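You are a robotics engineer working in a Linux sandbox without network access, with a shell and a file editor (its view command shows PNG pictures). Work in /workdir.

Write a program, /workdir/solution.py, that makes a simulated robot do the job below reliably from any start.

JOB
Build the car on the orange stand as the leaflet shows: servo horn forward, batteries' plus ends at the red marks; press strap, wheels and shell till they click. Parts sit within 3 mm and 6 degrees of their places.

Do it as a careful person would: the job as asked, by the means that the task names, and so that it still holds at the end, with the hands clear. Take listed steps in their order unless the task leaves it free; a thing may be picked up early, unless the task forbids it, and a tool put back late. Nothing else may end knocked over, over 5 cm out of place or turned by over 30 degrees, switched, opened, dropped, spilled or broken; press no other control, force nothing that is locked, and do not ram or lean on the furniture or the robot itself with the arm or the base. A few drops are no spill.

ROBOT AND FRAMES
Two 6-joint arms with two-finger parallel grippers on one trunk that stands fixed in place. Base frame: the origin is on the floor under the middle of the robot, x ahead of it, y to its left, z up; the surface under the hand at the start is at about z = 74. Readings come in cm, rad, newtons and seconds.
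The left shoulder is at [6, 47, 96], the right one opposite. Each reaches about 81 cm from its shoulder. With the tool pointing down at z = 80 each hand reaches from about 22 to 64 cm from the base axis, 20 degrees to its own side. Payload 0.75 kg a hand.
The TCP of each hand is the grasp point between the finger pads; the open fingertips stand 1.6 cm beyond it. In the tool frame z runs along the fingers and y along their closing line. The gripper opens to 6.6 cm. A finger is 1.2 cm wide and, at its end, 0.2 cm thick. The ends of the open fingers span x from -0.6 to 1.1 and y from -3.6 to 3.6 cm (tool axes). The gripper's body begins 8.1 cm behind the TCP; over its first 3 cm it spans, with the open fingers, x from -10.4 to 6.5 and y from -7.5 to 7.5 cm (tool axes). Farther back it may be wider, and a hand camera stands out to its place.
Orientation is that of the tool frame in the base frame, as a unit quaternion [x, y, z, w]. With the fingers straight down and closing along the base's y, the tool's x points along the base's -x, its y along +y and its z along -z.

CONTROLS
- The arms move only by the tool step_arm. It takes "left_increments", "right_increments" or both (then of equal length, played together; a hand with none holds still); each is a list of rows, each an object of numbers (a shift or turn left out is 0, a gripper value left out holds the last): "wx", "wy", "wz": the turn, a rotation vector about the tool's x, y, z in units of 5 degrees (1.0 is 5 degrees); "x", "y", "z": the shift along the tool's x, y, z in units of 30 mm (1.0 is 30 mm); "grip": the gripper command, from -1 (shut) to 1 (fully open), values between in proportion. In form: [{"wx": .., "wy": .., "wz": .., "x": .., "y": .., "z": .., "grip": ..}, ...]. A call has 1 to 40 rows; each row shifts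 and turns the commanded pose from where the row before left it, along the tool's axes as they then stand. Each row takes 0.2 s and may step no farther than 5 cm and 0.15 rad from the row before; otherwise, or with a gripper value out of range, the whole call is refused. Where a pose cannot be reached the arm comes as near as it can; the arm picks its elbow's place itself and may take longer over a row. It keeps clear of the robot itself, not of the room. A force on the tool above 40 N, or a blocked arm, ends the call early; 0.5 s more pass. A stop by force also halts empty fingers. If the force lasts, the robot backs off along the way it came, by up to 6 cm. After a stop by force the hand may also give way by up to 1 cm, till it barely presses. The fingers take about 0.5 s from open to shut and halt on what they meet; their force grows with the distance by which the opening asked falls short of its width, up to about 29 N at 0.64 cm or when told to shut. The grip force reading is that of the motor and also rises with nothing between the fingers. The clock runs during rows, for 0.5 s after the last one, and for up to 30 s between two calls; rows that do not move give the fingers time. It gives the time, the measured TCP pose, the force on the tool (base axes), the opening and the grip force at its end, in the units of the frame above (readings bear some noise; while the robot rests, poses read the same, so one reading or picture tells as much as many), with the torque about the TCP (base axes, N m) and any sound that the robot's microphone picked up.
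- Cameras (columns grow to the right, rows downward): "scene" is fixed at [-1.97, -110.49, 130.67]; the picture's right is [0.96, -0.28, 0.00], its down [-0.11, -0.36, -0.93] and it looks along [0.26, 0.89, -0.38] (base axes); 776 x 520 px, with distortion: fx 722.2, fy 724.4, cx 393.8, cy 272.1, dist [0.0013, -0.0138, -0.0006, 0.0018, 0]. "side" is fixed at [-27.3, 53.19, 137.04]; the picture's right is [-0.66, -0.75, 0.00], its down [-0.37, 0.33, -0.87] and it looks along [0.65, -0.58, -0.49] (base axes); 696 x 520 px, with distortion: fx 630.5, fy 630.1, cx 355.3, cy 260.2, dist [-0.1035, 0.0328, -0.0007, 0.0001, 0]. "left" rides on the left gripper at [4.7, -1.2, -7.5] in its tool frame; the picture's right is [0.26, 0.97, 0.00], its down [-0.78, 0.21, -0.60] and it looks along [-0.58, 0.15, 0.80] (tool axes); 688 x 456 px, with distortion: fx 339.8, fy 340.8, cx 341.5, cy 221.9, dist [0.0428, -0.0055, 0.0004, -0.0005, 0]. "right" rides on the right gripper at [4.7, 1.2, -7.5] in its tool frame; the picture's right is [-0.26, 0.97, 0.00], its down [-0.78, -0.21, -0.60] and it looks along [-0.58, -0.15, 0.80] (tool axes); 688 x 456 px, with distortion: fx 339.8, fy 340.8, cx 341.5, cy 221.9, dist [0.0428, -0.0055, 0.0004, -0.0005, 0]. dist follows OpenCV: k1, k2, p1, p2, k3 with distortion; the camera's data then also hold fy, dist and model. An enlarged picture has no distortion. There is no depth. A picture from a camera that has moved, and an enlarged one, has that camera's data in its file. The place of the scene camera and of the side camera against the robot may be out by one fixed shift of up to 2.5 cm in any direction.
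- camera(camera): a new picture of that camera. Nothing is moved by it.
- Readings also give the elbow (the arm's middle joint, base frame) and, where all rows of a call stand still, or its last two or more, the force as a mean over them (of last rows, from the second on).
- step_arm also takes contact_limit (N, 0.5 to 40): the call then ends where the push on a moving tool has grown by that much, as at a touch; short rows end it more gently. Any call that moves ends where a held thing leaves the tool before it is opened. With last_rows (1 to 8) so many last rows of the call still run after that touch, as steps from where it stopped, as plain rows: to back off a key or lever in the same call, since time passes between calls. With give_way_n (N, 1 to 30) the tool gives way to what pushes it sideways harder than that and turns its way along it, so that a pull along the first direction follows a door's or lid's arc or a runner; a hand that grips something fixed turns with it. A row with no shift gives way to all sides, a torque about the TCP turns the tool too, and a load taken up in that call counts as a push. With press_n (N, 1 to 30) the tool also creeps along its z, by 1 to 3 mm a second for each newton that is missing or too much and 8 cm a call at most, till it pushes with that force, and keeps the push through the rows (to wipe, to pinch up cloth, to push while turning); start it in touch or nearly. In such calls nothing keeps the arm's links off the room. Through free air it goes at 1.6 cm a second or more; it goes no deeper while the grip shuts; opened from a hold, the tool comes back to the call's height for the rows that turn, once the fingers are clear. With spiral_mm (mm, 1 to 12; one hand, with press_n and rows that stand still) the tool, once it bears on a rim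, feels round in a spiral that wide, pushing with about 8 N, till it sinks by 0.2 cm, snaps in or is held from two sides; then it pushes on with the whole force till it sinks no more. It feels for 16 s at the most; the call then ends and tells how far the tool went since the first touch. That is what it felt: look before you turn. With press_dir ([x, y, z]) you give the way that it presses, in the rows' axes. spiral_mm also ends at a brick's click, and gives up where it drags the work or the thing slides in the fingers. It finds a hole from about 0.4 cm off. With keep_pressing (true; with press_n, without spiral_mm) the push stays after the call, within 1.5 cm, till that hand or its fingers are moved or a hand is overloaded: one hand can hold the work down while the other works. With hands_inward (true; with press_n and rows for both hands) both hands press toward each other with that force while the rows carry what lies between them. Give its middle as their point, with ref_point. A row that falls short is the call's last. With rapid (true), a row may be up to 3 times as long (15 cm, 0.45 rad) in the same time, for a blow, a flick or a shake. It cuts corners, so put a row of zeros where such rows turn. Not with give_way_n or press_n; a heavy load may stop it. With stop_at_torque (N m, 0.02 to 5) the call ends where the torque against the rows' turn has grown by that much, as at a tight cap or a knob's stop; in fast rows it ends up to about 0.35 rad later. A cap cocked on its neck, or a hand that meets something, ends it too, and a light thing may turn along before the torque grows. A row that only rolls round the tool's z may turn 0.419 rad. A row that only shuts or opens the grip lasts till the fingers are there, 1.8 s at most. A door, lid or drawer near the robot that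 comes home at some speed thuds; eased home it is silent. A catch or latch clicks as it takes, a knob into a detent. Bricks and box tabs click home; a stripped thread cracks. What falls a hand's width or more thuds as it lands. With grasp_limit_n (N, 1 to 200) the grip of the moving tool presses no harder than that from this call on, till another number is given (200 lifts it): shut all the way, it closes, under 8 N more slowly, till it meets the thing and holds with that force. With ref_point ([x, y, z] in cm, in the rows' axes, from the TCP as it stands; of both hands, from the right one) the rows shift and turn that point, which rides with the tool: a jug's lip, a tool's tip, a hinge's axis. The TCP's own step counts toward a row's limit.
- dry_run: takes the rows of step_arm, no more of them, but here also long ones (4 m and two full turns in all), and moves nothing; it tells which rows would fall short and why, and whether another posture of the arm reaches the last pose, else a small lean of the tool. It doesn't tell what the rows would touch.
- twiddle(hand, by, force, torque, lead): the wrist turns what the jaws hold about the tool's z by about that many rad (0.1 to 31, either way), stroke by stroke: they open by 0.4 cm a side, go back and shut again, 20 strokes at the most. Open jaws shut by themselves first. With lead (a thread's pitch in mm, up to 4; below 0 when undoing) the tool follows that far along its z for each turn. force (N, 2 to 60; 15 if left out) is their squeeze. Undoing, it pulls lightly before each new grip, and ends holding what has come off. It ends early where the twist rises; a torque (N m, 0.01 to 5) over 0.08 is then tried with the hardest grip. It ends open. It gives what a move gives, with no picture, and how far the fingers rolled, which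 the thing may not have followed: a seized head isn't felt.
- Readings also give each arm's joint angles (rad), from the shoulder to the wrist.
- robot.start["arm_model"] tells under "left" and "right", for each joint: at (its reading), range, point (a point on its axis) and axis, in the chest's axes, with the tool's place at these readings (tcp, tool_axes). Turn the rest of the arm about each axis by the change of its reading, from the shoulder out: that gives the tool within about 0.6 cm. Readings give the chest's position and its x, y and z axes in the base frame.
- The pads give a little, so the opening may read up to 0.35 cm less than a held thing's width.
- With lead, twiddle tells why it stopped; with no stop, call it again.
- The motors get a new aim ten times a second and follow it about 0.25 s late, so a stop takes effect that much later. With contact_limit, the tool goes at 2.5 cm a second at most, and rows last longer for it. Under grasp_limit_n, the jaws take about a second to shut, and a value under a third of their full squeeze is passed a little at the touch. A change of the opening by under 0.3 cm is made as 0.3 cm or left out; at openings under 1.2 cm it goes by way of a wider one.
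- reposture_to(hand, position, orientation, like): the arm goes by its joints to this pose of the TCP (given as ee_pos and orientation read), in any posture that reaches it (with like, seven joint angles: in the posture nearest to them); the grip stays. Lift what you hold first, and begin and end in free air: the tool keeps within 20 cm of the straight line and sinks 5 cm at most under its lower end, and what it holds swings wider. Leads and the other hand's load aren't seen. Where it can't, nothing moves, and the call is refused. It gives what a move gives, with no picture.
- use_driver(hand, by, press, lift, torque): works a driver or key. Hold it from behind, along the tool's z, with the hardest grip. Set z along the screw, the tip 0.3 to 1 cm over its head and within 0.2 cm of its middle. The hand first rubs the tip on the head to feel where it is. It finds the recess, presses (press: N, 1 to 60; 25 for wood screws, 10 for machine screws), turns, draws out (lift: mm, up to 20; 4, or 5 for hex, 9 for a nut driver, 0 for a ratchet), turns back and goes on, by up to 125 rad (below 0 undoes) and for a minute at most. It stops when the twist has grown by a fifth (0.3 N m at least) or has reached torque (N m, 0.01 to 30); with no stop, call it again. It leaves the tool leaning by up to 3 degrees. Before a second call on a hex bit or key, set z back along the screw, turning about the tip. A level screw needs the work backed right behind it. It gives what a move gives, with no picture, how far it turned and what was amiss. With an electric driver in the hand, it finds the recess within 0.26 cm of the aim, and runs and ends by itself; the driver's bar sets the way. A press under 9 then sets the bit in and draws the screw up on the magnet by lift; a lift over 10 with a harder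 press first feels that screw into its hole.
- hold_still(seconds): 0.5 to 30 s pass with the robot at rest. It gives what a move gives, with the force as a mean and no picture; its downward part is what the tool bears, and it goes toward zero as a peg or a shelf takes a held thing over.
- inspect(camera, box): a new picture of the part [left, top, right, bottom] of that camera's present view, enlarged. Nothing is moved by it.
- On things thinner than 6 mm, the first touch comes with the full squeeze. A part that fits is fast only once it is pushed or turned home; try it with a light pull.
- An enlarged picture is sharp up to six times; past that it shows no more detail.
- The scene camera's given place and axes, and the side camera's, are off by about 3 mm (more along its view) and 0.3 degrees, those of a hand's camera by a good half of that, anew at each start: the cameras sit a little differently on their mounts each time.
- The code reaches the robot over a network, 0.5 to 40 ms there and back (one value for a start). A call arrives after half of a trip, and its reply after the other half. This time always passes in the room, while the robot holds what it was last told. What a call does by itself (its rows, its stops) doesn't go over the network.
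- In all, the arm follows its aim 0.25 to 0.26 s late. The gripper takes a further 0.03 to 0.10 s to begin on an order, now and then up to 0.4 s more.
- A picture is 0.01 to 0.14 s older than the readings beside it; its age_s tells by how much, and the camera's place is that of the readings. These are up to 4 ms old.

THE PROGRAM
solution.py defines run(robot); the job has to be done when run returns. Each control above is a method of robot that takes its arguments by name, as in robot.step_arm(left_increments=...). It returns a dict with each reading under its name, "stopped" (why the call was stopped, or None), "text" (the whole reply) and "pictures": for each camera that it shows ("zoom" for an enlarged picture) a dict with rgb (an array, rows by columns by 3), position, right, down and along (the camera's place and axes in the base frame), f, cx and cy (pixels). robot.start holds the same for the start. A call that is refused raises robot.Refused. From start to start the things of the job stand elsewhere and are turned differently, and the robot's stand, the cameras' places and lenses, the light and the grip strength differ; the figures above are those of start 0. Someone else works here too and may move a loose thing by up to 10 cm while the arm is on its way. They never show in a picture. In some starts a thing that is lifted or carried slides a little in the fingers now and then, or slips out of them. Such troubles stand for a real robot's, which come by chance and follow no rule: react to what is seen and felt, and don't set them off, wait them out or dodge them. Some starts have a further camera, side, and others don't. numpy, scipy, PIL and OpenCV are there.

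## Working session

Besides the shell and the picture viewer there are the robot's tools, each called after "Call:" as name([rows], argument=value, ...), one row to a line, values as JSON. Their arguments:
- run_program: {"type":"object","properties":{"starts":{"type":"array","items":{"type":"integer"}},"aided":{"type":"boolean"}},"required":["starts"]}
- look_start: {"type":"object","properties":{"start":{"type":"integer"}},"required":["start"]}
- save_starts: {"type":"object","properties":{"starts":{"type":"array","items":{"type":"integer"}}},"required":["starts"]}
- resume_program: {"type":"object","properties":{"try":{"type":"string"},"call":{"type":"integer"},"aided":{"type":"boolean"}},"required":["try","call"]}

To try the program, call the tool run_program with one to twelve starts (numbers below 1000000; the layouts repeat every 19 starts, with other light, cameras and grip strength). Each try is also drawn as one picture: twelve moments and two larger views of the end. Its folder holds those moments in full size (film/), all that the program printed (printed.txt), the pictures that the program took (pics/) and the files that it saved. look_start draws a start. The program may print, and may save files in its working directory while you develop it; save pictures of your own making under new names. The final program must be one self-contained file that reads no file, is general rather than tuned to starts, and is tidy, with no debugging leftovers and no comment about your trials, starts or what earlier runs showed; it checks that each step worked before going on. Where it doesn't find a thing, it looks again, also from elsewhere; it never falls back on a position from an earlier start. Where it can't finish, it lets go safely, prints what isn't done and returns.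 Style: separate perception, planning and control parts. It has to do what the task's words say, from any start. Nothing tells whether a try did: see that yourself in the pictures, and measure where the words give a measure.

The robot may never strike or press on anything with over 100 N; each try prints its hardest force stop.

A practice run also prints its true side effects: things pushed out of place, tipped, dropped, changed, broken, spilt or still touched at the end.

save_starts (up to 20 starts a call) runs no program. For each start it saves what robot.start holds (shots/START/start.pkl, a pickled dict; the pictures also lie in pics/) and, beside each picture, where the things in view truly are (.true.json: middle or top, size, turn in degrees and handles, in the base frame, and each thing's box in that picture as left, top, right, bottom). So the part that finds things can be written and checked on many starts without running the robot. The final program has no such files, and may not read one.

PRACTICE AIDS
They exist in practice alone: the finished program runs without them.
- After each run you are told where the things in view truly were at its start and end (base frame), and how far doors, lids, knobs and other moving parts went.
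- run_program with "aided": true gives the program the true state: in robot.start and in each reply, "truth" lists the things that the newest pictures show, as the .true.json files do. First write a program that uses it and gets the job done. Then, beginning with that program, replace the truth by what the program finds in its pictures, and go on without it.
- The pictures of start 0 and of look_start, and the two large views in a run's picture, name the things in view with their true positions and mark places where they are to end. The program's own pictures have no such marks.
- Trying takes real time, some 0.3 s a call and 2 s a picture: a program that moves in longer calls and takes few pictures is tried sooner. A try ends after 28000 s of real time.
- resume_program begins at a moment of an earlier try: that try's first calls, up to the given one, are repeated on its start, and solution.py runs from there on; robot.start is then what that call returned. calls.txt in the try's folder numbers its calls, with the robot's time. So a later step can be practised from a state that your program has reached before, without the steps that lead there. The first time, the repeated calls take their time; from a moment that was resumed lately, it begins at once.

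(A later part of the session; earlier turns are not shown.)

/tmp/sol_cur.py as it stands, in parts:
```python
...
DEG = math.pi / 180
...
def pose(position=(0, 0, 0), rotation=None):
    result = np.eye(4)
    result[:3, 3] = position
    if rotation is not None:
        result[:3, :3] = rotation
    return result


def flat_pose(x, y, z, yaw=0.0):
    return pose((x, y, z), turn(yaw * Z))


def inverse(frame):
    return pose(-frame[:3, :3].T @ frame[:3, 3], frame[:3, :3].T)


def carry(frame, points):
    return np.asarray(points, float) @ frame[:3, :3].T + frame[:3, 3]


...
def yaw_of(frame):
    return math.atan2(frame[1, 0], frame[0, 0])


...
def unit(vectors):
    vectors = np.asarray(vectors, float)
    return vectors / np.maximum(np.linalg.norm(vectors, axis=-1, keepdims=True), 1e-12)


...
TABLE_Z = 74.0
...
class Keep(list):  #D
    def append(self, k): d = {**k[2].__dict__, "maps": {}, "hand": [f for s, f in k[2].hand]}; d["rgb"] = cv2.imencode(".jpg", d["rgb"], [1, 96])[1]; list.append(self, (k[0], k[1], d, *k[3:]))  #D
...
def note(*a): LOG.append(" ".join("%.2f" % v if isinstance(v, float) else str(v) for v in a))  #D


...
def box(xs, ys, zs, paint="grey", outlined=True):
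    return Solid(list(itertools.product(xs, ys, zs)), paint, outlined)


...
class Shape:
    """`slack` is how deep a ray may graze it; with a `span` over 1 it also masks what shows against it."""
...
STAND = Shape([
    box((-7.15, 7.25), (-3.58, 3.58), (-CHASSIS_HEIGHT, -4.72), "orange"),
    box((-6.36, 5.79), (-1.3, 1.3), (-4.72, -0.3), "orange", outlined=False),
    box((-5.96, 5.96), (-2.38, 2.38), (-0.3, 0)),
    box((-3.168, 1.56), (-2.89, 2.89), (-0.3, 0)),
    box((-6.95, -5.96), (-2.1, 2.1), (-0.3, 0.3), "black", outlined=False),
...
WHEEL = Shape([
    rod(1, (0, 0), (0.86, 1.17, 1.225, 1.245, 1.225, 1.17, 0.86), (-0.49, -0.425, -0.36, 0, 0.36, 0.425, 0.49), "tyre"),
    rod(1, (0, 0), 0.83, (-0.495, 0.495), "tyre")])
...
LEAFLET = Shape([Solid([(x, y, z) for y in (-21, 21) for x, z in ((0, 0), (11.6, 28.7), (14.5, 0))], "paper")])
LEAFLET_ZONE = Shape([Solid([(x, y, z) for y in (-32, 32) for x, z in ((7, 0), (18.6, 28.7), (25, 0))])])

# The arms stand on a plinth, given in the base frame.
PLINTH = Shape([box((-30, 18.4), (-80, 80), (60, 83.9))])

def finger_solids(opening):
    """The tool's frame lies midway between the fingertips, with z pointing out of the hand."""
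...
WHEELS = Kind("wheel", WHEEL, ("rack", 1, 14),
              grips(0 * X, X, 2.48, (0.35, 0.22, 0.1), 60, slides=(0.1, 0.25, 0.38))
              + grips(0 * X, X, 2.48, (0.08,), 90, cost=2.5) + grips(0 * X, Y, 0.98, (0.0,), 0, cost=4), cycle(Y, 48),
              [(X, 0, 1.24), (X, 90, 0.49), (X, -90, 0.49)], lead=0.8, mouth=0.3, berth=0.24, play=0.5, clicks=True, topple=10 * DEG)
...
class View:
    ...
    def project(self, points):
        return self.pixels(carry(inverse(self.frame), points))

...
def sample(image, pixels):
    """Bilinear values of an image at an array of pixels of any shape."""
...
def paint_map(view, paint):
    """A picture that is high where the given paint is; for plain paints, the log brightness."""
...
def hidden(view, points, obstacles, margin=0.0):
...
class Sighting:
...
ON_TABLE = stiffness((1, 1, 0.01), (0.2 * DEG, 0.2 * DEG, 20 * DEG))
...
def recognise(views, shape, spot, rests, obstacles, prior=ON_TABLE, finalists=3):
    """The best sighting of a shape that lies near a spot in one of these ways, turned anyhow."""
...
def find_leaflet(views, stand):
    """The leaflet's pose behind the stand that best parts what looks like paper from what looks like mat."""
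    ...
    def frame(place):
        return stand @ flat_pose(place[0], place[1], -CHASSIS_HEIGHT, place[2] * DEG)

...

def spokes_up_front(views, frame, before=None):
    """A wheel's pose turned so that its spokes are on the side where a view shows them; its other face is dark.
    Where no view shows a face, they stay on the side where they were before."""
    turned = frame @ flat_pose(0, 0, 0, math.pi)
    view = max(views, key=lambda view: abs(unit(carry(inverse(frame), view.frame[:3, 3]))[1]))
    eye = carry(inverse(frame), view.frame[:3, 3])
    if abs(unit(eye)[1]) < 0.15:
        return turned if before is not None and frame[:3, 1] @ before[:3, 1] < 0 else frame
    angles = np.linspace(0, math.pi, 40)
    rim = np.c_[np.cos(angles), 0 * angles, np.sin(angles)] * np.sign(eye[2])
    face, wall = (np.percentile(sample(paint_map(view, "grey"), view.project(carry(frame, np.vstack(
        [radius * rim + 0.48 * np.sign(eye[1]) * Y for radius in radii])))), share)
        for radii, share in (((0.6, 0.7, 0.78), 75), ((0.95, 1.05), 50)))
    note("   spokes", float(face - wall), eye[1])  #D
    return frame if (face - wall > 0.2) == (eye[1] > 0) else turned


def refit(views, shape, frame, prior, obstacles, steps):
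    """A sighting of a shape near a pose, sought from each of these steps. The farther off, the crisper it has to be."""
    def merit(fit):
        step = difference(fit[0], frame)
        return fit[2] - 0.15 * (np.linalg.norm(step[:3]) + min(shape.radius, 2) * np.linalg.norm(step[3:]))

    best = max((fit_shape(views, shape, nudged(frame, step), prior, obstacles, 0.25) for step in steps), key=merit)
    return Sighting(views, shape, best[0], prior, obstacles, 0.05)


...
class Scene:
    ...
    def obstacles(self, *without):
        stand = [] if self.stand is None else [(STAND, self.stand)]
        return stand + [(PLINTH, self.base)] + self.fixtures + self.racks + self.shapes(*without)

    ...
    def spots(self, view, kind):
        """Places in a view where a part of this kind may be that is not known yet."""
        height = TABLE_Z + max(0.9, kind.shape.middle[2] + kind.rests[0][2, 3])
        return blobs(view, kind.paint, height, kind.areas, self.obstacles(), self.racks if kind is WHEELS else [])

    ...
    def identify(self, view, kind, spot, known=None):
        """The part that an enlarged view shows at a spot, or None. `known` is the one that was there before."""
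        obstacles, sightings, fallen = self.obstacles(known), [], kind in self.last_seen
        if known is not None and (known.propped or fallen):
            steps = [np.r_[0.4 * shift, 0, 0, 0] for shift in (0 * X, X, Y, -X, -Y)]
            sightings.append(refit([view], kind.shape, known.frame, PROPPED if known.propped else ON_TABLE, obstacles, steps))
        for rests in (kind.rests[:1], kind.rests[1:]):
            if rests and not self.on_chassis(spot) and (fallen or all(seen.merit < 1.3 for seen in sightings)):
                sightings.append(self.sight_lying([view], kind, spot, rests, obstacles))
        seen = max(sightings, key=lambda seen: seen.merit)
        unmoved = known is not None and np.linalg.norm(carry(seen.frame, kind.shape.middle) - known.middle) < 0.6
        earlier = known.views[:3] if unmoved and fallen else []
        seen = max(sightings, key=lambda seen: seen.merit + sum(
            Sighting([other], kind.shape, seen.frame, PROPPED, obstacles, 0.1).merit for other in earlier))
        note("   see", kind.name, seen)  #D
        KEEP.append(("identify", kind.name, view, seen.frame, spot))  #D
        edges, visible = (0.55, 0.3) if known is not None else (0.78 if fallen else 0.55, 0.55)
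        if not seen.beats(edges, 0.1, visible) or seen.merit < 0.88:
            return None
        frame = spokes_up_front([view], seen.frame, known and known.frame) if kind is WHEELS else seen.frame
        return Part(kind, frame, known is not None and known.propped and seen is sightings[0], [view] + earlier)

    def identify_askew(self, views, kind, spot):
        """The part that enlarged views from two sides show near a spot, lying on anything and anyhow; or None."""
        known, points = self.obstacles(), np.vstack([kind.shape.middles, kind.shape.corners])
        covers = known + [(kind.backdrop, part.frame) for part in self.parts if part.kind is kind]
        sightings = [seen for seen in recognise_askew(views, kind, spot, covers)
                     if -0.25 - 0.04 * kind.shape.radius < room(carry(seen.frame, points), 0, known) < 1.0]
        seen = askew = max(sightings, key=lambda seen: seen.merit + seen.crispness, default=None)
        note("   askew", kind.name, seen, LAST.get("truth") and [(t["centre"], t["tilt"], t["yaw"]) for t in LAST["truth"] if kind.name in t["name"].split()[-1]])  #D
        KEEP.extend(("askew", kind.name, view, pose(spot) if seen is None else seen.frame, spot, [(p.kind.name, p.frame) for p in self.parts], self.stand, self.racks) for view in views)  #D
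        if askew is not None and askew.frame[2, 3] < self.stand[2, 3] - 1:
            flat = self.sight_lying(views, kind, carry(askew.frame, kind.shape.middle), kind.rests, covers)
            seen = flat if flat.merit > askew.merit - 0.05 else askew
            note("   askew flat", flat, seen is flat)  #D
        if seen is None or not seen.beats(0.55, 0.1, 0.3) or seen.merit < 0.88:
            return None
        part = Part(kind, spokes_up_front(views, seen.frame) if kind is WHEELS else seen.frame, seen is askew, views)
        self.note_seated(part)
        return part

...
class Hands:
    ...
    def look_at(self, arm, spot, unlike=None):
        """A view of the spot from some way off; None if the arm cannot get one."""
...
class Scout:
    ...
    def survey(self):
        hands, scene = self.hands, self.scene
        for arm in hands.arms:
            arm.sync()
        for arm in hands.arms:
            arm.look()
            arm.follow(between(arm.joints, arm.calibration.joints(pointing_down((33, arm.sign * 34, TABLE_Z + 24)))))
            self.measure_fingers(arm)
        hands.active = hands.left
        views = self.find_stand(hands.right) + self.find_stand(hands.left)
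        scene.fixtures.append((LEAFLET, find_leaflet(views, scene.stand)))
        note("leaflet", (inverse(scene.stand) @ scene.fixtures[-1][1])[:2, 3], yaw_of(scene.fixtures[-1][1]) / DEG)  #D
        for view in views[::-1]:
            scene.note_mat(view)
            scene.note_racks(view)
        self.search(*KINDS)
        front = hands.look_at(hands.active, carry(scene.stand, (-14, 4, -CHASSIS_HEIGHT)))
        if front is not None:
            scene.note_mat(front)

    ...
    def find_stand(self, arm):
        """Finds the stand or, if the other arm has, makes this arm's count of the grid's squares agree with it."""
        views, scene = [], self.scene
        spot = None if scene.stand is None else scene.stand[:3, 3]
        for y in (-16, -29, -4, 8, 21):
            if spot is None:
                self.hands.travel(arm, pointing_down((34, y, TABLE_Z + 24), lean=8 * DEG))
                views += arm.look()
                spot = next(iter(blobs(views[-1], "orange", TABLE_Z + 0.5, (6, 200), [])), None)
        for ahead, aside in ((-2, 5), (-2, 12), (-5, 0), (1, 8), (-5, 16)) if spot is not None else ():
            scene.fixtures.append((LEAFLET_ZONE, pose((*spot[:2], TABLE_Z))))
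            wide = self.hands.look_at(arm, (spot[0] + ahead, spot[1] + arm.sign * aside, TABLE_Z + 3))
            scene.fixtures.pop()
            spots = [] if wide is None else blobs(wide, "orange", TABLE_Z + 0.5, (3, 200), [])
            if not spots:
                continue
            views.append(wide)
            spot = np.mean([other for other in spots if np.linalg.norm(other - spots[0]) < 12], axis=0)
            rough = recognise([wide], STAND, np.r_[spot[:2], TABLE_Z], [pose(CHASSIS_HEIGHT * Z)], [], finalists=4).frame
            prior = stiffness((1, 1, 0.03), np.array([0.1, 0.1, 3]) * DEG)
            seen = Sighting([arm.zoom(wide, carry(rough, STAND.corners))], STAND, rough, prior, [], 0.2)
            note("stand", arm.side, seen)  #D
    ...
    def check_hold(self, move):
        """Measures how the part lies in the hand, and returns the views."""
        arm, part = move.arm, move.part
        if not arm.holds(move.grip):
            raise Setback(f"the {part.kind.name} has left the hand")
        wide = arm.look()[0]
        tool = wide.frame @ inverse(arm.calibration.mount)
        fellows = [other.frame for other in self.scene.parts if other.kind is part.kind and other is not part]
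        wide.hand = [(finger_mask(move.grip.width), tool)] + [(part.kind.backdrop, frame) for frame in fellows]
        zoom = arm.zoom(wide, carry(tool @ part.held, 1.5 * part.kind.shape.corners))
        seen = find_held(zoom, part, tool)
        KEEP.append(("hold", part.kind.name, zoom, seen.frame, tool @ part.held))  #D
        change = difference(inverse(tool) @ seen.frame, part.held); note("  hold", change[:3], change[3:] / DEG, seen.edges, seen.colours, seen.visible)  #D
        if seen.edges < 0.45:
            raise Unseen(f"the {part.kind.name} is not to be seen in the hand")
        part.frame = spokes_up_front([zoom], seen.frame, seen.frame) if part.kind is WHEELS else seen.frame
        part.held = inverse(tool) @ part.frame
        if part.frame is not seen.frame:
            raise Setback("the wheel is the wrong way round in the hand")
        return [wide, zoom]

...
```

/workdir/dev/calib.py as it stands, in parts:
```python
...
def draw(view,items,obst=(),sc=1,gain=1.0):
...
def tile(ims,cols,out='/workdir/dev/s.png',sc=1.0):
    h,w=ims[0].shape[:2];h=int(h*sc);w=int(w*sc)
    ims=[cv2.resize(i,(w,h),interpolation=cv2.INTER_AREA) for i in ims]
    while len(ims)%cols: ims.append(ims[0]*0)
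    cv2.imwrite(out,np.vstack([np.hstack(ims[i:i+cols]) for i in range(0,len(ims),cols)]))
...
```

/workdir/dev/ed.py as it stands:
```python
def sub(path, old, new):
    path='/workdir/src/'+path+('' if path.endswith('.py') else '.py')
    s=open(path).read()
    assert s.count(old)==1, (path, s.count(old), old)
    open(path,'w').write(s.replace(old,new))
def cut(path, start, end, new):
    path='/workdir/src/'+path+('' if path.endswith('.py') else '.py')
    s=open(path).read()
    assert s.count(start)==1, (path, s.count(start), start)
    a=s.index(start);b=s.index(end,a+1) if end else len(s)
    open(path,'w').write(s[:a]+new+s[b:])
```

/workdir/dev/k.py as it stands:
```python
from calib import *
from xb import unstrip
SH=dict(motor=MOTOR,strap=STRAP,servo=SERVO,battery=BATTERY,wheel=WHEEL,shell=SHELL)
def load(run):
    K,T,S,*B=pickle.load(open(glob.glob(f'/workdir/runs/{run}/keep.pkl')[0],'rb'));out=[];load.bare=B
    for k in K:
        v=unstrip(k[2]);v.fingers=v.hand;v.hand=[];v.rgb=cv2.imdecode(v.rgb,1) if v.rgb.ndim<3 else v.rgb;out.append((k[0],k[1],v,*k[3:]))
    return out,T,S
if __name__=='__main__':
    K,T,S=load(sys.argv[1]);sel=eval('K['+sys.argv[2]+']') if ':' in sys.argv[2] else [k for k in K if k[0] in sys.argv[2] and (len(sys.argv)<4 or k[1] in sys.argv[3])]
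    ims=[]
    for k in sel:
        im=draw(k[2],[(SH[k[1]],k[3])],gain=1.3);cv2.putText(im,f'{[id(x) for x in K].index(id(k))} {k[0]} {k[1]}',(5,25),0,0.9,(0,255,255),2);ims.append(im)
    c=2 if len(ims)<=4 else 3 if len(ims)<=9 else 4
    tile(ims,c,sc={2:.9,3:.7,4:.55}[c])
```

View /workdir/start0/pics/000_scene.png

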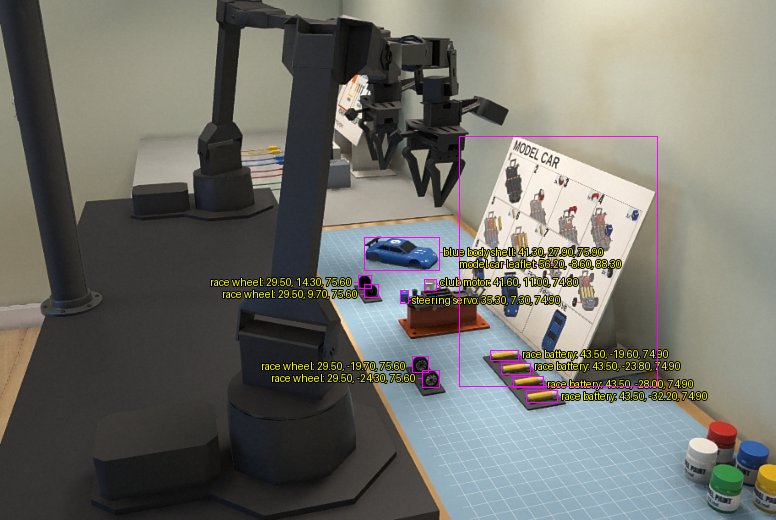

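```bash
cd /workdir; cat > dev/t1.py <<'E'
import json,glob,numpy as np
for n in range(19):
    T={}
    for f in glob.glob(f'/workdir/shots/{n}/pics/*.true.json'):
        d=json.load(open(f)); d=d if isinstance(d,list) else d.get('things',d)
        for t in d: T[(t['name'],tuple(t.get('centre') or t.get('top')))]=t
    ch=[k for k in T if 'chassis' in k[0] or 'stand' in k[0]]
    P=np.array([k[1] for k in T if 'leaflet' not in k[0]])
    L=[k[1] for k in T if 'leaflet' in k[0]]
    print(n,ch[:1],P.min(0)[:2],P.max(0)[:2],L[:1], sorted({k[0] for k in T}) if n==0 else '')
E
dev/r dev/t1.py 2>&1 | tail -25; cat dev/r; ls shots/0/pics
```

```text
python3.13: can't open file '/workdir/dev/dev/t1.py': [Errno 2] No such file or directory
#!/bin/bash
cd /workdir/dev; PYTHONPATH=/workdir/dev:$PYTHONPATH timeout ${T:-300} python "$@"
000_left.json
000_left.png
000_left.true.json
000_right.json
000_right.png
000_right.true.json
000_scene.json
000_scene.png
000_scene.true.json
000_side.json
000_side.png
000_side.true.json
```

```bash
cd /workdir; dev/r t1.py 2>&1 | tail -25 | cut -c1-260
```

```text
0 [] [ 29.5 -32.2] [43.5 27.9] [(56.2, -8.6, 88.3)] ['blue body shell', 'club motor', 'model car leaflet', 'motor strap', 'race battery', 'race wheel', 'steering servo']
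1 [] [ 44.5 -42.2] [62.2 26.9] [(70.7, -19.7, 88.3)] 
2 [] [ 39.5 -32.2] [56.9 25.9] [(66.4, -5.0, 88.3)] 
3 [] [ 28.1 -37.2] [47.8 21.5] [(55.8, -8.1, 88.3)] 
4 [] [ 26.9 -32.2] [46.4 27. ] [(55.8, -5.7, 88.3)] 
5 [] [ 34.5 -42.2] [55.8 23.7] [(61.5, -15.4, 88.3)] 
6 [] [ 29.3 -42.2] [45.  14.9] [(55.8, -8.6, 88.3)] 
7 [] [ 23.9 -27.2] [52.2 32.9] [(56.0, 0.5, 88.3)] 
8 [] [ 29.7 -37.2] [48.5 25.8] [(61.0, -7.1, 88.3)] 
9 [] [ 29.5 -27.2] [51.1 30.5] [(56.2, -2.2, 88.3)] 
10 [] [ 29.2 -62.8] [58.8 16.5] [(61.4, -15.0, 88.3)] 
11 [] [ 29.5 -42.2] [43.5 15.8] [(56.4, -15.0, 88.3)] 
12 [] [ 32.8 -42.2] [58.  18.1] [(65.6, -19.4, 88.3)] 
13 [] [ 36.4 -37.2] [53.5 22.3] [(66.4, -10.0, 88.3)] 
14 [] [ 34.3 -32.2] [56.8 30.2] [(65.4, -7.4, 88.3)] 
15 [] [ 26.8 -37.2] [43.5 34.7] [(56.4, -6.0, 88.3)] 
16 [] [ 29.5 -37.2] [43.5 24.3] [(56.4, -10.0, 88.3)] 
17 [] [ 24.2 -27.2] [43.5 35.1] [(55.5, -2.4, 88.3)] 
18 [] [ 25.4 -37.2] [46.7 29.1] [(56.2, -13.3, 88.3)] 
```

```bash
cd /workdir; cat > dev/t1.py <<'E'
import json,glob,numpy as np
S={0:(38.7,-5),4:(38.7,-5),1:(53.7,-15),2:(48.7,-5),14:(48.7,-5),3:(38.7,-10),15:(38.7,-10),16:(38.7,-10),18:(38.7,-10),5:(43.7,-15),10:(43.7,-15),6:(38.7,-15),11:(38.7,-15),7:(38.7,0),9:(38.7,0),17:(38.7,0),8:(43.7,-10),12:(48.7,-15),13:(48.7,-10)}
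A={}
for n in range(19):
    for f in glob.glob(f'/workdir/shots/{n}/pics/*.true.json'):
        d=json.load(open(f)); d=d if isinstance(d,list) else d.get('things',d)
        for t in d: A.setdefault(t['name'].split()[-1] if 'pot' not in t['name'] else t['name'],set()).add(tuple((np.array((t.get('centre') or t.get('top'))[:2])-S[n]).round(1)))
for k,v in A.items():
    v=np.array(list(v));print(k,len(v),v.min(0),v.max(0))
E
dev/r t1.py 2>&1 | tail -25 | cut -c1-260; ls shots/10/pics; python - <<'E'
from PIL import Image
import glob
ims=[Image.open(f'/workdir/shots/{n}/pics/000_scene.png').resize((582,390)) for n in (1,7,10,14)]
W=Image.new('RGB',(1164,780))
for i,m in enumerate(ims): W.paste(m,((i%2)*582,(i//2)*390))
W.save('/workdir/dev/s.png')
E
```

```text
motor 19 [-14.8 -11.8] [ 8.2 31.8]
servo 19 [-14.    0.7] [ 4.6 24. ]
battery 4 [  4.8 -27.2] [  4.8 -14.6]
strap 19 [-15.9 -12.1] [12.4 31.2]
wheel 4 [ -9.2 -19.3] [-9.2 19.3]
shell 19 [-3.8  8.3] [13.5 44.7]
leaflet 15 [16.7 -4.7] [17.8  6.4]
white paint pot 1 [ 15.1 -47.8] [ 15.1 -47.8]
000_left.json
000_left.png
000_left.true.json
000_right.json
000_right.png
000_right.true.json
000_scene.json
000_scene.png
000_scene.true.json
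000_side.json
000_side.png
000_side.true.json
```

View /workdir/dev/s.png

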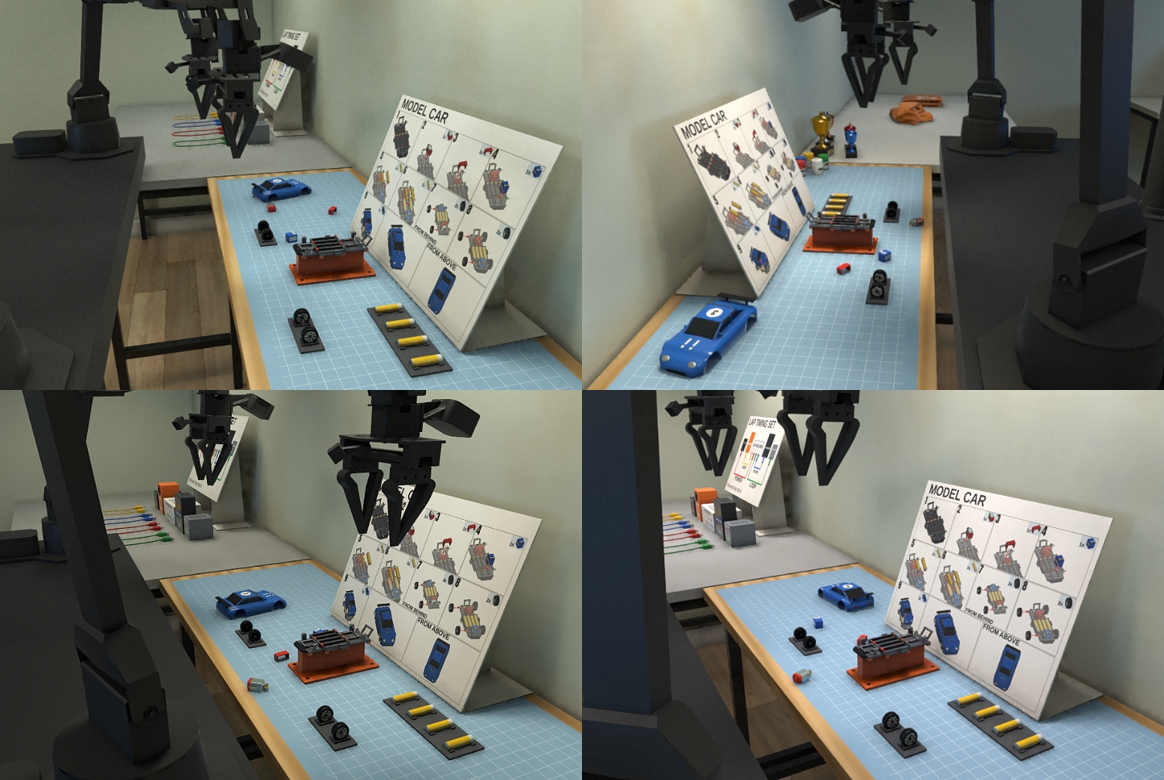

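```bash
cd /workdir; cp -r src dev/src_ctx11; cat dev/ed.py dev/xb.py dev/ld.py dev/pl.py; grep -n "see wheel\|askew\|@@" runs/042_start15/log.txt | cut -c1-200 | head -70
```

```text
def sub(path, old, new):
    path='/workdir/src/'+path+('' if path.endswith('.py') else '.py')
    s=open(path).read()
    assert s.count(old)==1, (path, s.count(old), old)
    open(path,'w').write(s.replace(old,new))
def cut(path, start, end, new):
    path='/workdir/src/'+path+('' if path.endswith('.py') else '.py')
    s=open(path).read()
    assert s.count(start)==1, (path, s.count(start), start)
    a=s.index(start);b=s.index(end,a+1) if end else len(s)
    open(path,'w').write(s[:a]+new+s[b:])
from ld import *
import time
def down(x,y,z,yaw=0,lean=0): return pose((x,y,z),about_z(yaw*DEG)@about_y(math.pi-lean*DEG))
def move(A,T,step=0.08):
    goal=A.calibration.joints(T)
    q0=A.joints;n=int(np.ceil(np.abs(goal-q0).max()/step))
    aim,m=A.follow([q0+(goal-q0)*(i+1)/n for i in range(n)])
    A.friction.learn(A.joints,aim,m);A.hold()
def viewpose(A,target,R,dist,v=150,u=344):
    M=A.calibration.mount
    return pose(np.array(target)-R@(M[:3,3]+M[:3,:3]@unit([(u-341.5)/340,(v-222)/340,1])*dist),R)
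def strip(v):
    v.maps={};return v.__dict__
def unstrip(d):
    v=View.__new__(View);v.__dict__.update(d);return v
import glob,pickle,sys
_src=''.join(open(f).read() for f in sorted(glob.glob('/workdir/src/*.py')))
open('/tmp/sol_cur.py','w').write(_src)
exec(compile(_src,'/tmp/sol_cur.py','exec'))
np.set_printoptions(suppress=True,linewidth=220,precision=2)
from xb import *
import json,glob
class R: pass
def make(n):
    r=R();r.start=pickle.load(open(f'/workdir/shots/{n}/start.pkl','rb'))
    things={}
    for f in glob.glob(f'/workdir/shots/{n}/pics/*.true.json'):
        for t in json.load(open(f))['things']: things[(t['name'],*t['centre'])]=t
    things=list(things.values())
    sc=Scene();sc.base=pose((-0.7,0,-0.35));arms=(Arm(r,'right'),Arm(r,'left'))
    bat=[t for t in things if 'battery' in t['name']];wh=[t for t in things if 'wheel' in t['name']]
    x=bat[0]['centre'][0]-4.8;y=max(t['centre'][1] for t in bat)+14.6
    sc.stand=pose((x,y,79.25))
    sc.racks=[(BATTERY_RACK,pose((x+4.8,y-20.9,74)))]+[(WHEEL_RACK,flat_pose(x-9.2,y+s*17,74,0 if s>0 else math.pi)) for s in (-1,1)]
    for sh,f in sc.racks[1:]: sc.parts+=[Part(WHEELS,f@pose((0,yy,1.63)),True) for yy in(-2.3,2.3)]
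    for t in things:
        c,yaw,nm=t['centre'],t['yaw']*DEG,t['name']
        if 'battery' in nm: sc.parts.append(Part(BATTERIES,flat_pose(c[0],c[1],74.92,0)))
        if nm=='club motor': sc.parts.append(Part(MOTORS,flat_pose(c[0],c[1],74.77,yaw+math.pi)@pose((-.33,0,0))))
        if 'strap' in nm: sc.parts.append(Part(STRAPS,flat_pose(c[0],c[1],74.635,yaw+math.pi/2)))
        if 'servo' in nm: sc.parts.append(Part(SERVOS,flat_pose(c[0],c[1],74.85,yaw-math.pi/2)))
        if 'shell' in nm: sc.parts.append(Part(SHELLS,flat_pose(c[0],c[1],74,yaw-math.pi/2)))
        if 'leaflet' in nm: sc.fixtures.append((LEAFLET,flat_pose(c[0],c[1],74,yaw+math.pi/2)@pose((-7.25,0,0))))
    sc.bare=(sc.cells[...,0]>x-17.7+1.4)&(sc.cells[...,0]<x+9)&(sc.cells[...,1]<y+45)&(sc.cells[...,1]>y-30)
    return sc,arms
if __name__=='__main__':
  for n in map(int,sys.argv[1:]):
    sc,arms=make(n);out=[];t0=time.time();active=arms[0]
    for step in STEPS:
        for k in range(4):
            m=plan_move(sc,step,arms,active)
            if m is None: out.append(step.title+' NONE');break
            active=m.arm
            out.append('%s%s%s%.1f'%(step.kind.name[:3],m.arm.side[0].upper(),'' if m.step else '~',m.cost))
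            if m.step: m.part.step,m.part.frame=step,sc.stand@step.seat;break
            m.part.frame=m.target;m.part.propped=False
            if step.kind is SHELLS: out.append(str(m.target[:2,3]))
    print(n,' '.join(out),'t%.0f'%(time.time()-t0),flush=True)
1:@@ cfg 15 {'only': ['wheel'], 'times': 1, 'limit': 7, 'modes': ('late', 'carry'), 'seed': 4}
26:   see wheel [ 29.99 -23.71  75.63] yaw 179 up 1.00  0.97 0.99 1.00
32:@@ drop front left wheel carry tool [-5.19 -6.58  0.02] [(-6.0, -8.9, 1.3, 90, -2.0), (-9.2, -19.3, 1.6, 90, 0.0), (-9.2, 19.3, 1.6, 90, 180.0), (-9.2, 14.7, 1.6, 90, 180.0)] t 65
35:   see wheel [ 33.22 -17.93  75.24] yaw 177 up 1.00  0.98 0.89 1.00
37:   see wheel [ 33.15 -17.9   75.24] yaw 177 up 1.00  1.00 0.95 1.00
52:   see wheel [ 30.   -28.29  75.62] yaw -179 up 1.00  0.97 0.99 1.00
58:@@ drop rear left wheel carry tool [ -3.16 -13.7   -1.69] [(-4.6, -3.0, 6.0, 90, 0.0), (9.5, -3.7, 1.2, 90, -135.0), (-9.2, 19.3, 1.6, 90, 180.0), (-9.2, 14.7, 1.6, 90, 180.0)] t 118
61:   see wheel [ 48.92 -12.91  75.24] yaw -86 up 1.00  0.46 0.88 0.94
62:   askew wheel None [([34.1, -13.0, 80.0], 90, 0.0), ([48.2, -13.7, 75.2], 90, -135.0), ([29.5, 9.3, 75.6], 90, 180.0), ([29.5, 4.7, 75.6], 90, 180.0)]
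63:   askew wheel [ 49.25 -12.78  74.92] yaw -109 up 0.74  0.39 0.95 0.95 [([34.1, -13.0, 80.0], 90, 0.0), ([48.2, -13.7, 75.2], 90, -135.0), ([29.5, 9.3, 75.6], 90, 180.0), ([29.5, 4.7, 75.6], 90, 18
64:   askew flat [ 48.96 -12.77  74.49] yaw -72 up 0.00  0.36 0.91 0.98 False
66:   see wheel [ 48.83 -12.85  75.24] yaw -94 up 1.00  0.45 0.93 0.95
67:   see wheel [ 65.47 -30.77  74.49] yaw 80 up 0.00  0.05 1.00 0.99
68:   askew wheel [ 39.34 -11.04  79.1 ] yaw -159 up 0.37  0.29 0.20 0.02 [([34.1, -13.0, 80.0], 90, 0.0), ([48.2, -13.7, 75.2], 90, -135.0), ([29.5, 9.3, 75.6], 90, 180.0), ([29.5, 4.7, 75.6], 90, 18
69:   askew wheel [ 49.3  -12.81  74.83] yaw -83 up 0.70  0.35 0.95 0.92 [([34.1, -13.0, 80.0], 90, 0.0), ([48.2, -13.7, 75.2], 90, -135.0), ([29.5, 9.3, 75.6], 90, 180.0), ([29.5, 4.7, 75.6], 90, 180
70:   askew flat [ 48.96 -12.75  74.49] yaw 51 up -0.00  0.37 0.91 0.98 True
71:   askew wheel None [([34.1, -13.0, 80.0], 90, 0.0), ([48.2, -13.7, 75.2], 90, -135.0), ([29.5, 9.3, 75.6], 90, 180.0), ([29.5, 4.7, 75.6], 90, 180.0)]
73:   see wheel [50.77 -1.24 74.49] yaw -170 up -0.00  0.77 0.29 0.24
74:   see wheel [19.54 -3.26 75.24] yaw 87 up 1.00  0.53 0.98 0.57
75:   see wheel [ 48.13 -13.26  75.24] yaw 165 up 1.00  0.51 0.87 0.83
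76:   askew wheel [49.24 -3.62 75.36] yaw 86 up 0.87  0.35 0.12 1.00 [([34.1, -13.0, 80.0], 90, 0.0), ([48.2, -13.7, 75.2], 90, -135.0), ([29.5, 9.3, 75.6], 90, 180.0), ([29.5, 4.7, 75.6], 90, 180.0)]
77:   askew flat [50.77 -4.55 74.49] yaw 95 up -0.00  0.55 0.35 0.26 True
78:   askew wheel None [([34.1, -13.0, 80.0], 90, 0.0), ([48.2, -13.7, 75.2], 90, -135.0), ([29.5, 9.3, 75.6], 90, 180.0), ([29.5, 4.7, 75.6], 90, 180.0)]
80:   see wheel [ 57.88 -55.76  74.49] yaw 150 up -0.00  0.32 0.66 1.00
81:   see wheel [ 65.47 -54.62  74.49] yaw 53 up 0.00  0.13 0.70 1.00
82:   askew wheel [ 58.18 -56.66  75.85] yaw 168 up 0.87  0.33 0.65 1.00 [([34.1, -13.0, 80.0], 90, 0.0), ([48.2, -13.7, 75.2], 90, -135.0), ([29.5, 9.3, 75.6], 90, 180.0), ([29.5, 4.7, 75.6], 90, 180
83:   askew flat [ 58.41 -57.24  74.49] yaw -6 up -0.00  0.29 0.31 1.00 False
84:   askew wheel [ 64.87 -55.77  74.79] yaw 99 up 0.55  0.05 0.51 1.00 [([34.1, -13.0, 80.0], 90, 0.0), ([48.2, -13.7, 75.2], 90, -135.0), ([29.5, 9.3, 75.6], 90, 180.0), ([29.5, 4.7, 75.6], 90, 180.
85:   askew flat [ 65.44 -55.95  74.49] yaw -131 up -0.00  0.04 0.43 1.00 False
87:   see wheel [ 65.47 -50.15  74.49] yaw 129 up -0.00  0.09 0.87 1.00
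88:   see wheel [ 65.52 -27.24  74.49] yaw 60 up -0.00  0.09 0.99 0.97
89:   see wheel [ 59.21 -26.9   74.49] yaw -83 up 0.00  0.33 0.57 0.73
90:   see wheel [ 59.15 -55.84  74.49] yaw -38 up -0.00  0.55 0.76 1.00
93:   see wheel [30.01  5.7  75.63] yaw 0 up 1.00  0.97 1.00 1.00
114:   see wheel [29.98 10.34 75.62] yaw 0 up 1.00  0.93 0.98 1.00
121:@@ drop front right wheel late tool [-4.54  4.51  2.02] [(-4.6, -3.0, 6.0, 90, 0.0), (9.5, -3.7, 1.2, 90, -135.0), (-4.9, 6.7, 1.3, 90, -177.0), (4.8, -3.0, 6.0, 90, 0.0)] t 266
124:   see wheel [34.28 -2.26 75.24] yaw 2 up 1.00  0.98 0.92 1.00
126:   see wheel [50.78 -1.49 74.49] yaw 82 up -0.00  0.76 0.55 0.27
127:   see wheel [37.81 -0.7  74.49] yaw -79 up -0.00  0.39 0.08 0.49
128:   askew wheel None [([34.1, -13.0, 80.0], 90, 0.0), ([48.2, -13.7, 75.2], 90, -135.0), ([33.8, -3.3, 75.3], 90, -177.0), ([43.5, -13.0, 80.0], 90, 0.0)]
129:   askew wheel [33.05 -0.73 78.08] yaw -145 up 0.70  0.32 -0.10 0.93 [([34.1, -13.0, 80.0], 90, 0.0), ([48.2, -13.7, 75.2], 90, -135.0), ([33.8, -3.3, 75.3], 90, -177.0), ([43.5, -13.0, 80.0], 90,
130:   askew flat [34.01 -2.13 75.24] yaw 176 up 1.00  0.40 0.53 0.11 True
132:   see wheel [50.76 -4.16 74.49] yaw 102 up 0.00  0.76 0.41 0.28
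133:   see wheel [27.39 20.57 74.49] yaw -72 up 0.00  0.79 0.64 0.18
134:   see wheel [37.62 -0.76 74.49] yaw 90 up 0.00  0.47 0.08 0.53
135:   askew wheel None [([34.1, -13.0, 80.0], 90, 0.0), ([48.2, -13.7, 75.2], 90, -135.0), ([33.8, -3.3, 75.3], 90, -177.0), ([43.5, -13.0, 80.0], 90, 0.0)]
136:   askew wheel None [([34.1, -13.0, 80.0], 90, 0.0), ([48.2, -13.7, 75.2], 90, -135.0), ([33.8, -3.3, 75.3], 90, -177.0), ([43.5, -13.0, 80.0], 90, 0.0)]
138:   see wheel [51.29  9.64 75.24] yaw 75 up 1.00  0.00 0.83 0.04
139:   see wheel [ 65.42 -56.88  74.49] yaw 179 up -0.00  0.17 0.86 1.00
140:   see wheel [39.76 -9.09 75.77] yaw 33 up 1.00  0.00 0.00 0.00
141:   askew wheel None [([34.1, -13.0, 80.0], 90, 0.0), ([48.2, -13.7, 75.2], 90, -135.0), ([33.8, -3.3, 75.3], 90, -177.0), ([43.5, -13.0, 80.0], 90, 0.0)]
142:   askew wheel [ 65.03 -56.06  74.48] yaw -99 up 0.18  0.05 0.99 1.00 [([34.1, -13.0, 80.0], 90, 0.0), ([48.2, -13.7, 75.2], 90, -135.0), ([33.8, -3.3, 75.3], 90, -177.0), ([43.5, -13.0, 80.0], 90
143:   askew flat [ 65.23 -56.4   74.49] yaw -71 up 0.00  0.05 0.98 1.00 True
145:   see wheel [50.78 -3.84 74.49] yaw 23 up 0.00  0.75 0.35 0.27
146:   see wheel [37.83 -0.74 74.49] yaw 157 up -0.00  0.34 -0.00 0.49
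147:   see wheel [34.49 -9.47 75.77] yaw 78 up 1.00  0.00 0.00 0.00
148:   askew wheel None [([34.1, -13.0, 80.0], 90, 0.0), ([48.2, -13.7, 75.2], 90, -135.0), ([33.8, -3.3, 75.3], 90, -177.0), ([43.5, -13.0, 80.0], 90, 0.0)]
149:   askew wheel None [([34.1, -13.0, 80.0], 90, 0.0), ([48.2, -13.7, 75.2], 90, -135.0), ([33.8, -3.3, 75.3], 90, -177.0), ([43.5, -13.0, 80.0], 90, 0.0)]
151:   askew wheel [36.93 -9.89 80.22] yaw -157 up 1.00  0.27 0.99 1.00 [([34.1, -13.0, 80.0], 90, 0.0), ([48.2, -13.7, 75.2], 90, -135.0), ([33.8, -3.3, 75.3], 90, -177.0), ([43.5, -13.0, 80.0], 90, 
152:   askew wheel [37.08 -9.83 79.9 ] yaw 127 up 0.52  0.18 0.96 0.98 [([34.1, -13.0, 80.0], 90, 0.0), ([48.2, -13.7, 75.2], 90, -135.0), ([33.8, -3.3, 75.3], 90, -177.0), ([43.5, -13.0, 80.0], 90, 0
154:   see wheel [50.75  2.5  74.49] yaw -139 up -0.00  0.83 0.30 0.26
155:   askew wheel None [([34.1, -13.0, 80.0], 90, 0.0), ([48.2, -13.7, 75.2], 90, -135.0), ([33.8, -3.3, 75.3], 90, -177.0), ([43.5, -13.0, 80.0], 90, 0.0)]
157:   see wheel [ 48.8  -12.82  75.24] yaw 112 up 1.00  0.48 0.91 0.90
158:   see wheel [ 65.47 -30.42  74.49] yaw -155 up -0.00  0.09 0.96 0.98
159:   see wheel [ 51.11 -20.08  74.49] yaw -40 up -0.00  0.78 0.36 0.24
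160:   askew wheel [ 49.23 -12.8   74.9 ] yaw -157 up 0.57  0.38 0.94 0.95 [([34.1, -13.0, 80.0], 90, 0.0), ([48.2, -13.7, 75.2], 90, -135.0), ([33.8, -3.3, 75.3], 90, -177.0), ([43.5, -13.0, 80.0], 9
161:   askew flat [ 48.99 -12.87  74.49] yaw -167 up -0.00  0.38 0.89 0.97 True
162:   askew wheel [ 63.98 -29.46  75.87] yaw 80 up 1.00  0.08 0.33 1.00 [([34.1, -13.0, 80.0], 90, 0.0), ([48.2, -13.7, 75.2], 90, -135.0), ([33.8, -3.3, 75.3], 90, -177.0), ([43.5, -13.0, 80.0], 90,
163:   askew flat [ 64.68 -28.17  75.24] yaw 85 up 1.00  0.09 0.68 1.00 True
165:   see wheel [34.25 -2.25 75.24] yaw 2 up 1.00  0.92 0.98 1.00
```

```bash
cd /workdir; cat > dev/e1.py <<'E'
from ed import *
sub('16_models','''# The arms stand on a plinth, given in the base frame.
''','''# The wall behind the desk, and the end of the desk that is taken up by other things, from the stand's foot.
WALL = Shape([box((25.3, 45), (-90, 90), (0, 60))])
CLUTTER = Shape([box((2, 25.3), (-90, -43), (0, 18))])

# The arms stand on a plinth, given in the base frame.
''')
sub('60_job','''        views = self.find_stand(hands.right) + self.find_stand(hands.left)
        scene.fixtures.append((LEAFLET, find_leaflet(views, scene.stand)))
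        note("leaflet", (inverse(scene.stand) @ scene.fixtures[-1][1])[:2, 3], yaw_of(scene.fixtures[-1][1]) / DEG)  #D
''','''        views = self.find_stand(hands.right) + self.find_stand(hands.left)
        foot = pose((*scene.stand[:2, 3], TABLE_Z))
        scene.fixtures = [(WALL, foot), (CLUTTER, foot), (LEAFLET, find_leaflet(views, scene.stand))]
        note("leaflet", (inverse(scene.stand) @ scene.fixtures[-1][1])[:2, 3], yaw_of(scene.fixtures[-1][1]) / DEG)  #D
''')
sub('60_job','''            scene.fixtures.append((LEAFLET_ZONE, pose((*spot[:2], TABLE_Z))))
            wide = self.hands.look_at(arm, (spot[0] + ahead, spot[1] + arm.sign * aside, TABLE_Z + 3))
            scene.fixtures.pop()
''','''            scene.fixtures = [(LEAFLET_ZONE, pose((*spot[:2], TABLE_Z)))]
            wide = self.hands.look_at(arm, (spot[0] + ahead, spot[1] + arm.sign * aside, TABLE_Z + 3))
''')
sub('28_scene','self.obstacles(), self.racks if kind is WHEELS else [])','self.obstacles(), self.racks + self.fixtures if kind is WHEELS else [])')
cut('28_scene','def spokes_up_front','def refit','''def spokes_up_front(views, frame, obstacles, before=None):
    """A wheel's pose turned so that its spokes are on the side where a view shows them; its other face is dark.
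    Where no view shows a face, they stay on the side where they were before."""
    turned = frame @ flat_pose(0, 0, 0, math.pi)
    eyes = [carry(inverse(frame), view.frame[:3, 3]) for view in views]
    for view, eye in sorted(zip(views, eyes), key=lambda pair: -abs(unit(pair[1])[1])):
        angles = np.linspace(0, math.pi, 40) * np.sign(eye[2])
        rim = np.c_[np.cos(angles), 0 * angles, np.sin(angles)]
        rings = carry(frame, np.multiply.outer((0.6, 0.7, 0.78, 0.95, 1.05), rim) + 0.48 * np.sign(eye[1]) * Y)
        clear = ~hidden(view, rings.reshape(-1, 3), obstacles).reshape(5, -1).any(0)
        if abs(unit(eye)[1]) > 0.15 and np.count_nonzero(clear) > 9:
            light = sample(paint_map(view, "grey"), view.project(rings[:, clear]))
            note("   spokes", float(np.percentile(light[:3], 75) - np.median(light[3:])), eye[1], np.count_nonzero(clear))  #D
            return frame if (np.percentile(light[:3], 75) - np.median(light[3:]) > 0.2) == (eye[1] > 0) else turned
    return turned if before is not None and frame[:3, 1] @ before[:3, 1] < 0 else frame


''')
sub('28_scene','spokes_up_front([view], seen.frame, known and known.frame)','spokes_up_front([view], seen.frame, obstacles, known and known.frame)')
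sub('28_scene','spokes_up_front(views, seen.frame) if','spokes_up_front(views, seen.frame, known) if')
sub('60_job','spokes_up_front([zoom], seen.frame, seen.frame)','spokes_up_front([zoom], seen.frame, [], seen.frame)')
E
dev/r e1.py; grep -n leaflet runs/042_start15/log.txt runs/04*_start*/log.txt | head
cat > dev/t1.py <<'E'
from k import *
import ld
K,T,S=load('042_start15')
sel=[k for k in K if k[0]=='identify' and np.linalg.norm(k[4][:2]-(49,-13))<2.5]
ims=[]
for k in sel:
    v=k[2];v.hand=[(Shape(finger_solids(6.6),-0.08),f) for f in v.fingers[:1]]
    for fin in (3,6,12):
        t=time.time();s=recognise([v],WHEEL,np.r_[k[4][:2],74],WHEELS.rests[:1],[(STAND,S)],finalists=fin);print(fin,s,round(time.time()-t,1))
    ims.append(draw(v,[(WHEEL,s.frame)],gain=1.6))
    for yaw in (45,-45):
      s=refit([v],WHEEL,flat_pose(*s.frame[:3,3],yaw*DEG),ON_TABLE,[],[np.r_[0.3*x,0,0,0] for x in (0*X,X,Y,-X,-Y)]);print('   true',s)
tile(ims,3,sc=0.6)
E
dev/r t1.py
```

```text
runs/042_start15/log.txt:6:leaflet [10.75  3.5 ] 0.75
runs/040_start102/log.txt:5:leaflet [10.17  0.5 ] -0.14
runs/040_start4/log.txt:5:leaflet [10.17 -0.83] -1.41
runs/040_start6/log.txt:5:leaflet [9.92 6.08] 0.62
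runs/040_start9/log.txt:5:leaflet [10.5  -2.17] -0.91
runs/041_start134/log.txt:5:leaflet [ 9.92 -4.83] 2.37
runs/041_start137/log.txt:5:leaflet [ 9.92 -1.08] -0.63
runs/041_start140/log.txt:5:leaflet [10.17  0.25] 0.10
runs/041_start148/log.txt:5:leaflet [10.75  3.75] 0.23
runs/042_start15/log.txt:6:leaflet [10.75  3.5 ] 0.75
3 [ 48.91 -12.92  75.24] yaw 92 up 1.00  0.47 0.88 0.94 0.2
6 [ 48.91 -12.92  75.24] yaw 92 up 1.00  0.47 0.88 0.94 0.2
12 [ 48.73 -12.82  75.24] yaw 37 up 1.00  0.76 0.96 1.00 0.3
   true [ 48.68 -12.76  75.24] yaw 43 up 1.00  0.96 0.95 0.98
   true [ 48.76 -12.49  75.24] yaw -41 up 1.00  0.32 0.90 0.77
3 [ 48.77 -12.79  75.24] yaw 78 up 1.00  0.47 0.94 1.00 0.2
6 [ 48.72 -12.75  75.24] yaw 43 up 1.00  0.93 0.98 1.00 0.3
12 [ 48.72 -12.75  75.24] yaw 43 up 1.00  0.93 0.98 1.00 0.4
   true [ 48.72 -12.75  75.24] yaw 43 up 1.00  0.90 0.98 1.00
   true [ 48.72 -13.01  75.24] yaw -41 up 1.00  0.42 0.91 1.00
3 [ 48.12 -13.23  75.24] yaw 166 up 1.00  0.53 0.88 0.78 0.2
6 [ 47.93 -13.18  75.24] yaw -14 up 1.00  0.65 0.89 0.78 0.3
12 [ 47.93 -13.18  75.24] yaw -14 up 1.00  0.65 0.89 0.78 0.5
   true [ 47.88 -13.15  75.24] yaw 44 up 1.00  0.25 0.69 1.00
   true [ 47.81 -13.04  75.24] yaw -31 up 1.00  0.43 0.93 1.00
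3 [ 48.71 -12.69  75.24] yaw 65 up 1.00  0.64 0.95 1.00 0.2
6 [ 48.7  -12.74  75.24] yaw 43 up 1.00  0.92 0.98 1.00 0.3
12 [ 48.7  -12.74  75.24] yaw 43 up 1.00  0.92 0.98 1.00 0.3
   true [ 48.7  -12.74  75.24] yaw 43 up 1.00  0.92 0.98 1.00
   true [ 48.74 -12.77  75.24] yaw -50 up 1.00  0.46 0.91 1.00
3 [ 49.26 -12.88  75.24] yaw 109 up 1.00  0.28 0.89 1.00 0.2
6 [ 48.89 -12.64  75.24] yaw 45 up 1.00  0.61 0.98 1.00 0.3
12 [ 48.75 -12.83  75.24] yaw -142 up 1.00  0.74 0.97 1.00 0.4
   true [ 48.69 -12.76  75.24] yaw 43 up 1.00  0.90 0.95 1.00
   true [ 48.62 -12.71  75.24] yaw -45 up 1.00  0.22 0.74 1.00
3 [ 49.17 -12.98  75.24] yaw -115 up 1.00  0.41 0.83 0.93 0.2
6 [ 48.87 -12.81  75.24] yaw -144 up 1.00  0.63 0.91 0.91 0.3
12 [ 48.87 -12.81  75.24] yaw -144 up 1.00  0.63 0.91 0.91 0.4
   true [ 48.76 -12.72  75.24] yaw 43 up 1.00  0.51 0.94 1.00
   true [ 48.81 -13.07  75.24] yaw -46 up 1.00  0.41 0.84 1.00
3 [ 49.28 -12.83  75.24] yaw 87 up 1.00  0.28 0.92 1.00 0.2
6 [ 49.09 -12.52  75.24] yaw -135 up 1.00  0.52 0.98 1.00 0.3
12 [ 48.73 -12.83  75.24] yaw -141 up 1.00  0.73 0.98 1.00 0.4
   true [ 48.68 -12.76  75.24] yaw 43 up 1.00  0.90 0.96 1.00
   true [ 48.65 -12.77  75.24] yaw -49 up 1.00  0.24 0.78 1.00
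3 [ 48.76 -12.69  75.24] yaw -133 up 1.00  0.76 0.93 0.76 0.2
6 [ 48.76 -12.69  75.24] yaw -133 up 1.00  0.76 0.93 0.76 0.3
12 [ 48.76 -12.69  75.24] yaw -133 up 1.00  0.76 0.93 0.76 0.4
   true [ 48.77 -12.7   75.24] yaw 45 up 1.00  0.43 0.94 1.00
   true [ 48.8  -13.02  75.24] yaw -43 up 1.00  0.37 0.81 1.00
3 [ 48.82 -12.74  75.24] yaw 115 up 1.00  0.43 0.88 1.00 0.2
6 [ 48.72 -12.71  75.24] yaw -135 up 1.00  0.94 0.98 1.00 0.2
12 [ 48.72 -12.71  75.24] yaw -135 up 1.00  0.94 0.98 1.00 0.4
   true [ 48.72 -12.7   75.24] yaw 45 up 1.00  0.89 0.98 1.00
   true [ 48.74 -12.69  75.24] yaw -48 up 1.00  0.35 0.88 1.00
3 [ 49.57 -12.49  75.24] yaw 78 up 1.00  0.27 0.97 1.00 0.2
6 [ 49.17 -12.52  75.24] yaw 51 up 1.00  0.44 0.98 1.00 0.3
12 [ 48.75 -12.85  75.24] yaw -144 up 1.00  0.68 0.98 1.00 0.4
   true [ 48.67 -12.76  75.24] yaw 44 up 1.00  0.86 0.97 1.00
   true [ 48.68 -12.74  75.24] yaw -44 up 1.00  0.30 0.86 1.00
3 [ 49.17 -12.89  75.24] yaw 61 up 1.00  0.40 0.84 0.88 0.2
6 [ 48.87 -12.82  75.24] yaw -144 up 1.00  0.59 0.91 0.90 0.3
12 [ 48.25 -13.2   75.24] yaw -176 up 1.00  0.62 0.89 0.98 0.4
   true [ 48.25 -13.11  75.24] yaw 47 up 1.00  0.47 0.77 1.00
   true [ 48.25 -12.97  75.24] yaw -37 up 1.00  0.41 0.91 1.00
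3 [ 48.71 -12.73  75.24] yaw 43 up 1.00  0.84 0.96 1.00 0.2
6 [ 48.68 -12.76  75.24] yaw -137 up 1.00  0.86 0.96 1.00 0.3
12 [ 48.68 -12.76  75.24] yaw -137 up 1.00  0.86 0.96 1.00 0.4
   true [ 48.65 -12.75  75.24] yaw 44 up 1.00  0.88 0.95 1.00
   true [ 48.64 -12.75  75.24] yaw -45 up 1.00  0.31 0.81 1.00
3 [ 48.86 -12.99  75.24] yaw 19 up 1.00  0.38 0.96 1.00 0.2
6 [ 48.86 -13.    75.24] yaw -160 up 1.00  0.39 0.96 1.00 0.3
12 [ 49.   -12.88  75.24] yaw -72 up 1.00  0.44 0.97 1.00 0.4
   true [ 48.64 -12.77  75.23] yaw 44 up 1.00  0.98 0.92 1.00
   true [ 48.76 -12.65  75.23] yaw -46 up 1.00  0.34 0.74 1.00
3 [ 47.84 -13.32  75.24] yaw 45 up 1.00  0.90 0.96 1.00 0.2
6 [ 47.84 -13.32  75.24] yaw 45 up 1.00  0.90 0.96 1.00 0.3
12 [ 47.84 -13.32  75.24] yaw 45 up 1.00  0.90 0.96 1.00 0.3
   true [ 47.85 -13.31  75.24] yaw 45 up 1.00  0.90 0.96 1.00
   true [ 48.29 -13.32  75.24] yaw -37 up 1.00  0.29 0.83 1.00
3 [ 47.94 -13.9   75.24] yaw -20 up 1.00  0.32 0.94 0.99 0.2
6 [ 47.95 -13.55  75.24] yaw -155 up 1.00  0.37 0.93 1.00 0.4
12 [ 47.78 -13.33  75.23] yaw -134 up 1.00  0.91 0.94 1.00 0.6
   true [ 47.78 -13.32  75.23] yaw 45 up 1.00  0.91 0.94 1.00
   true [ 48.24 -13.41  75.23] yaw -41 up 1.00  0.31 0.91 1.00
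```

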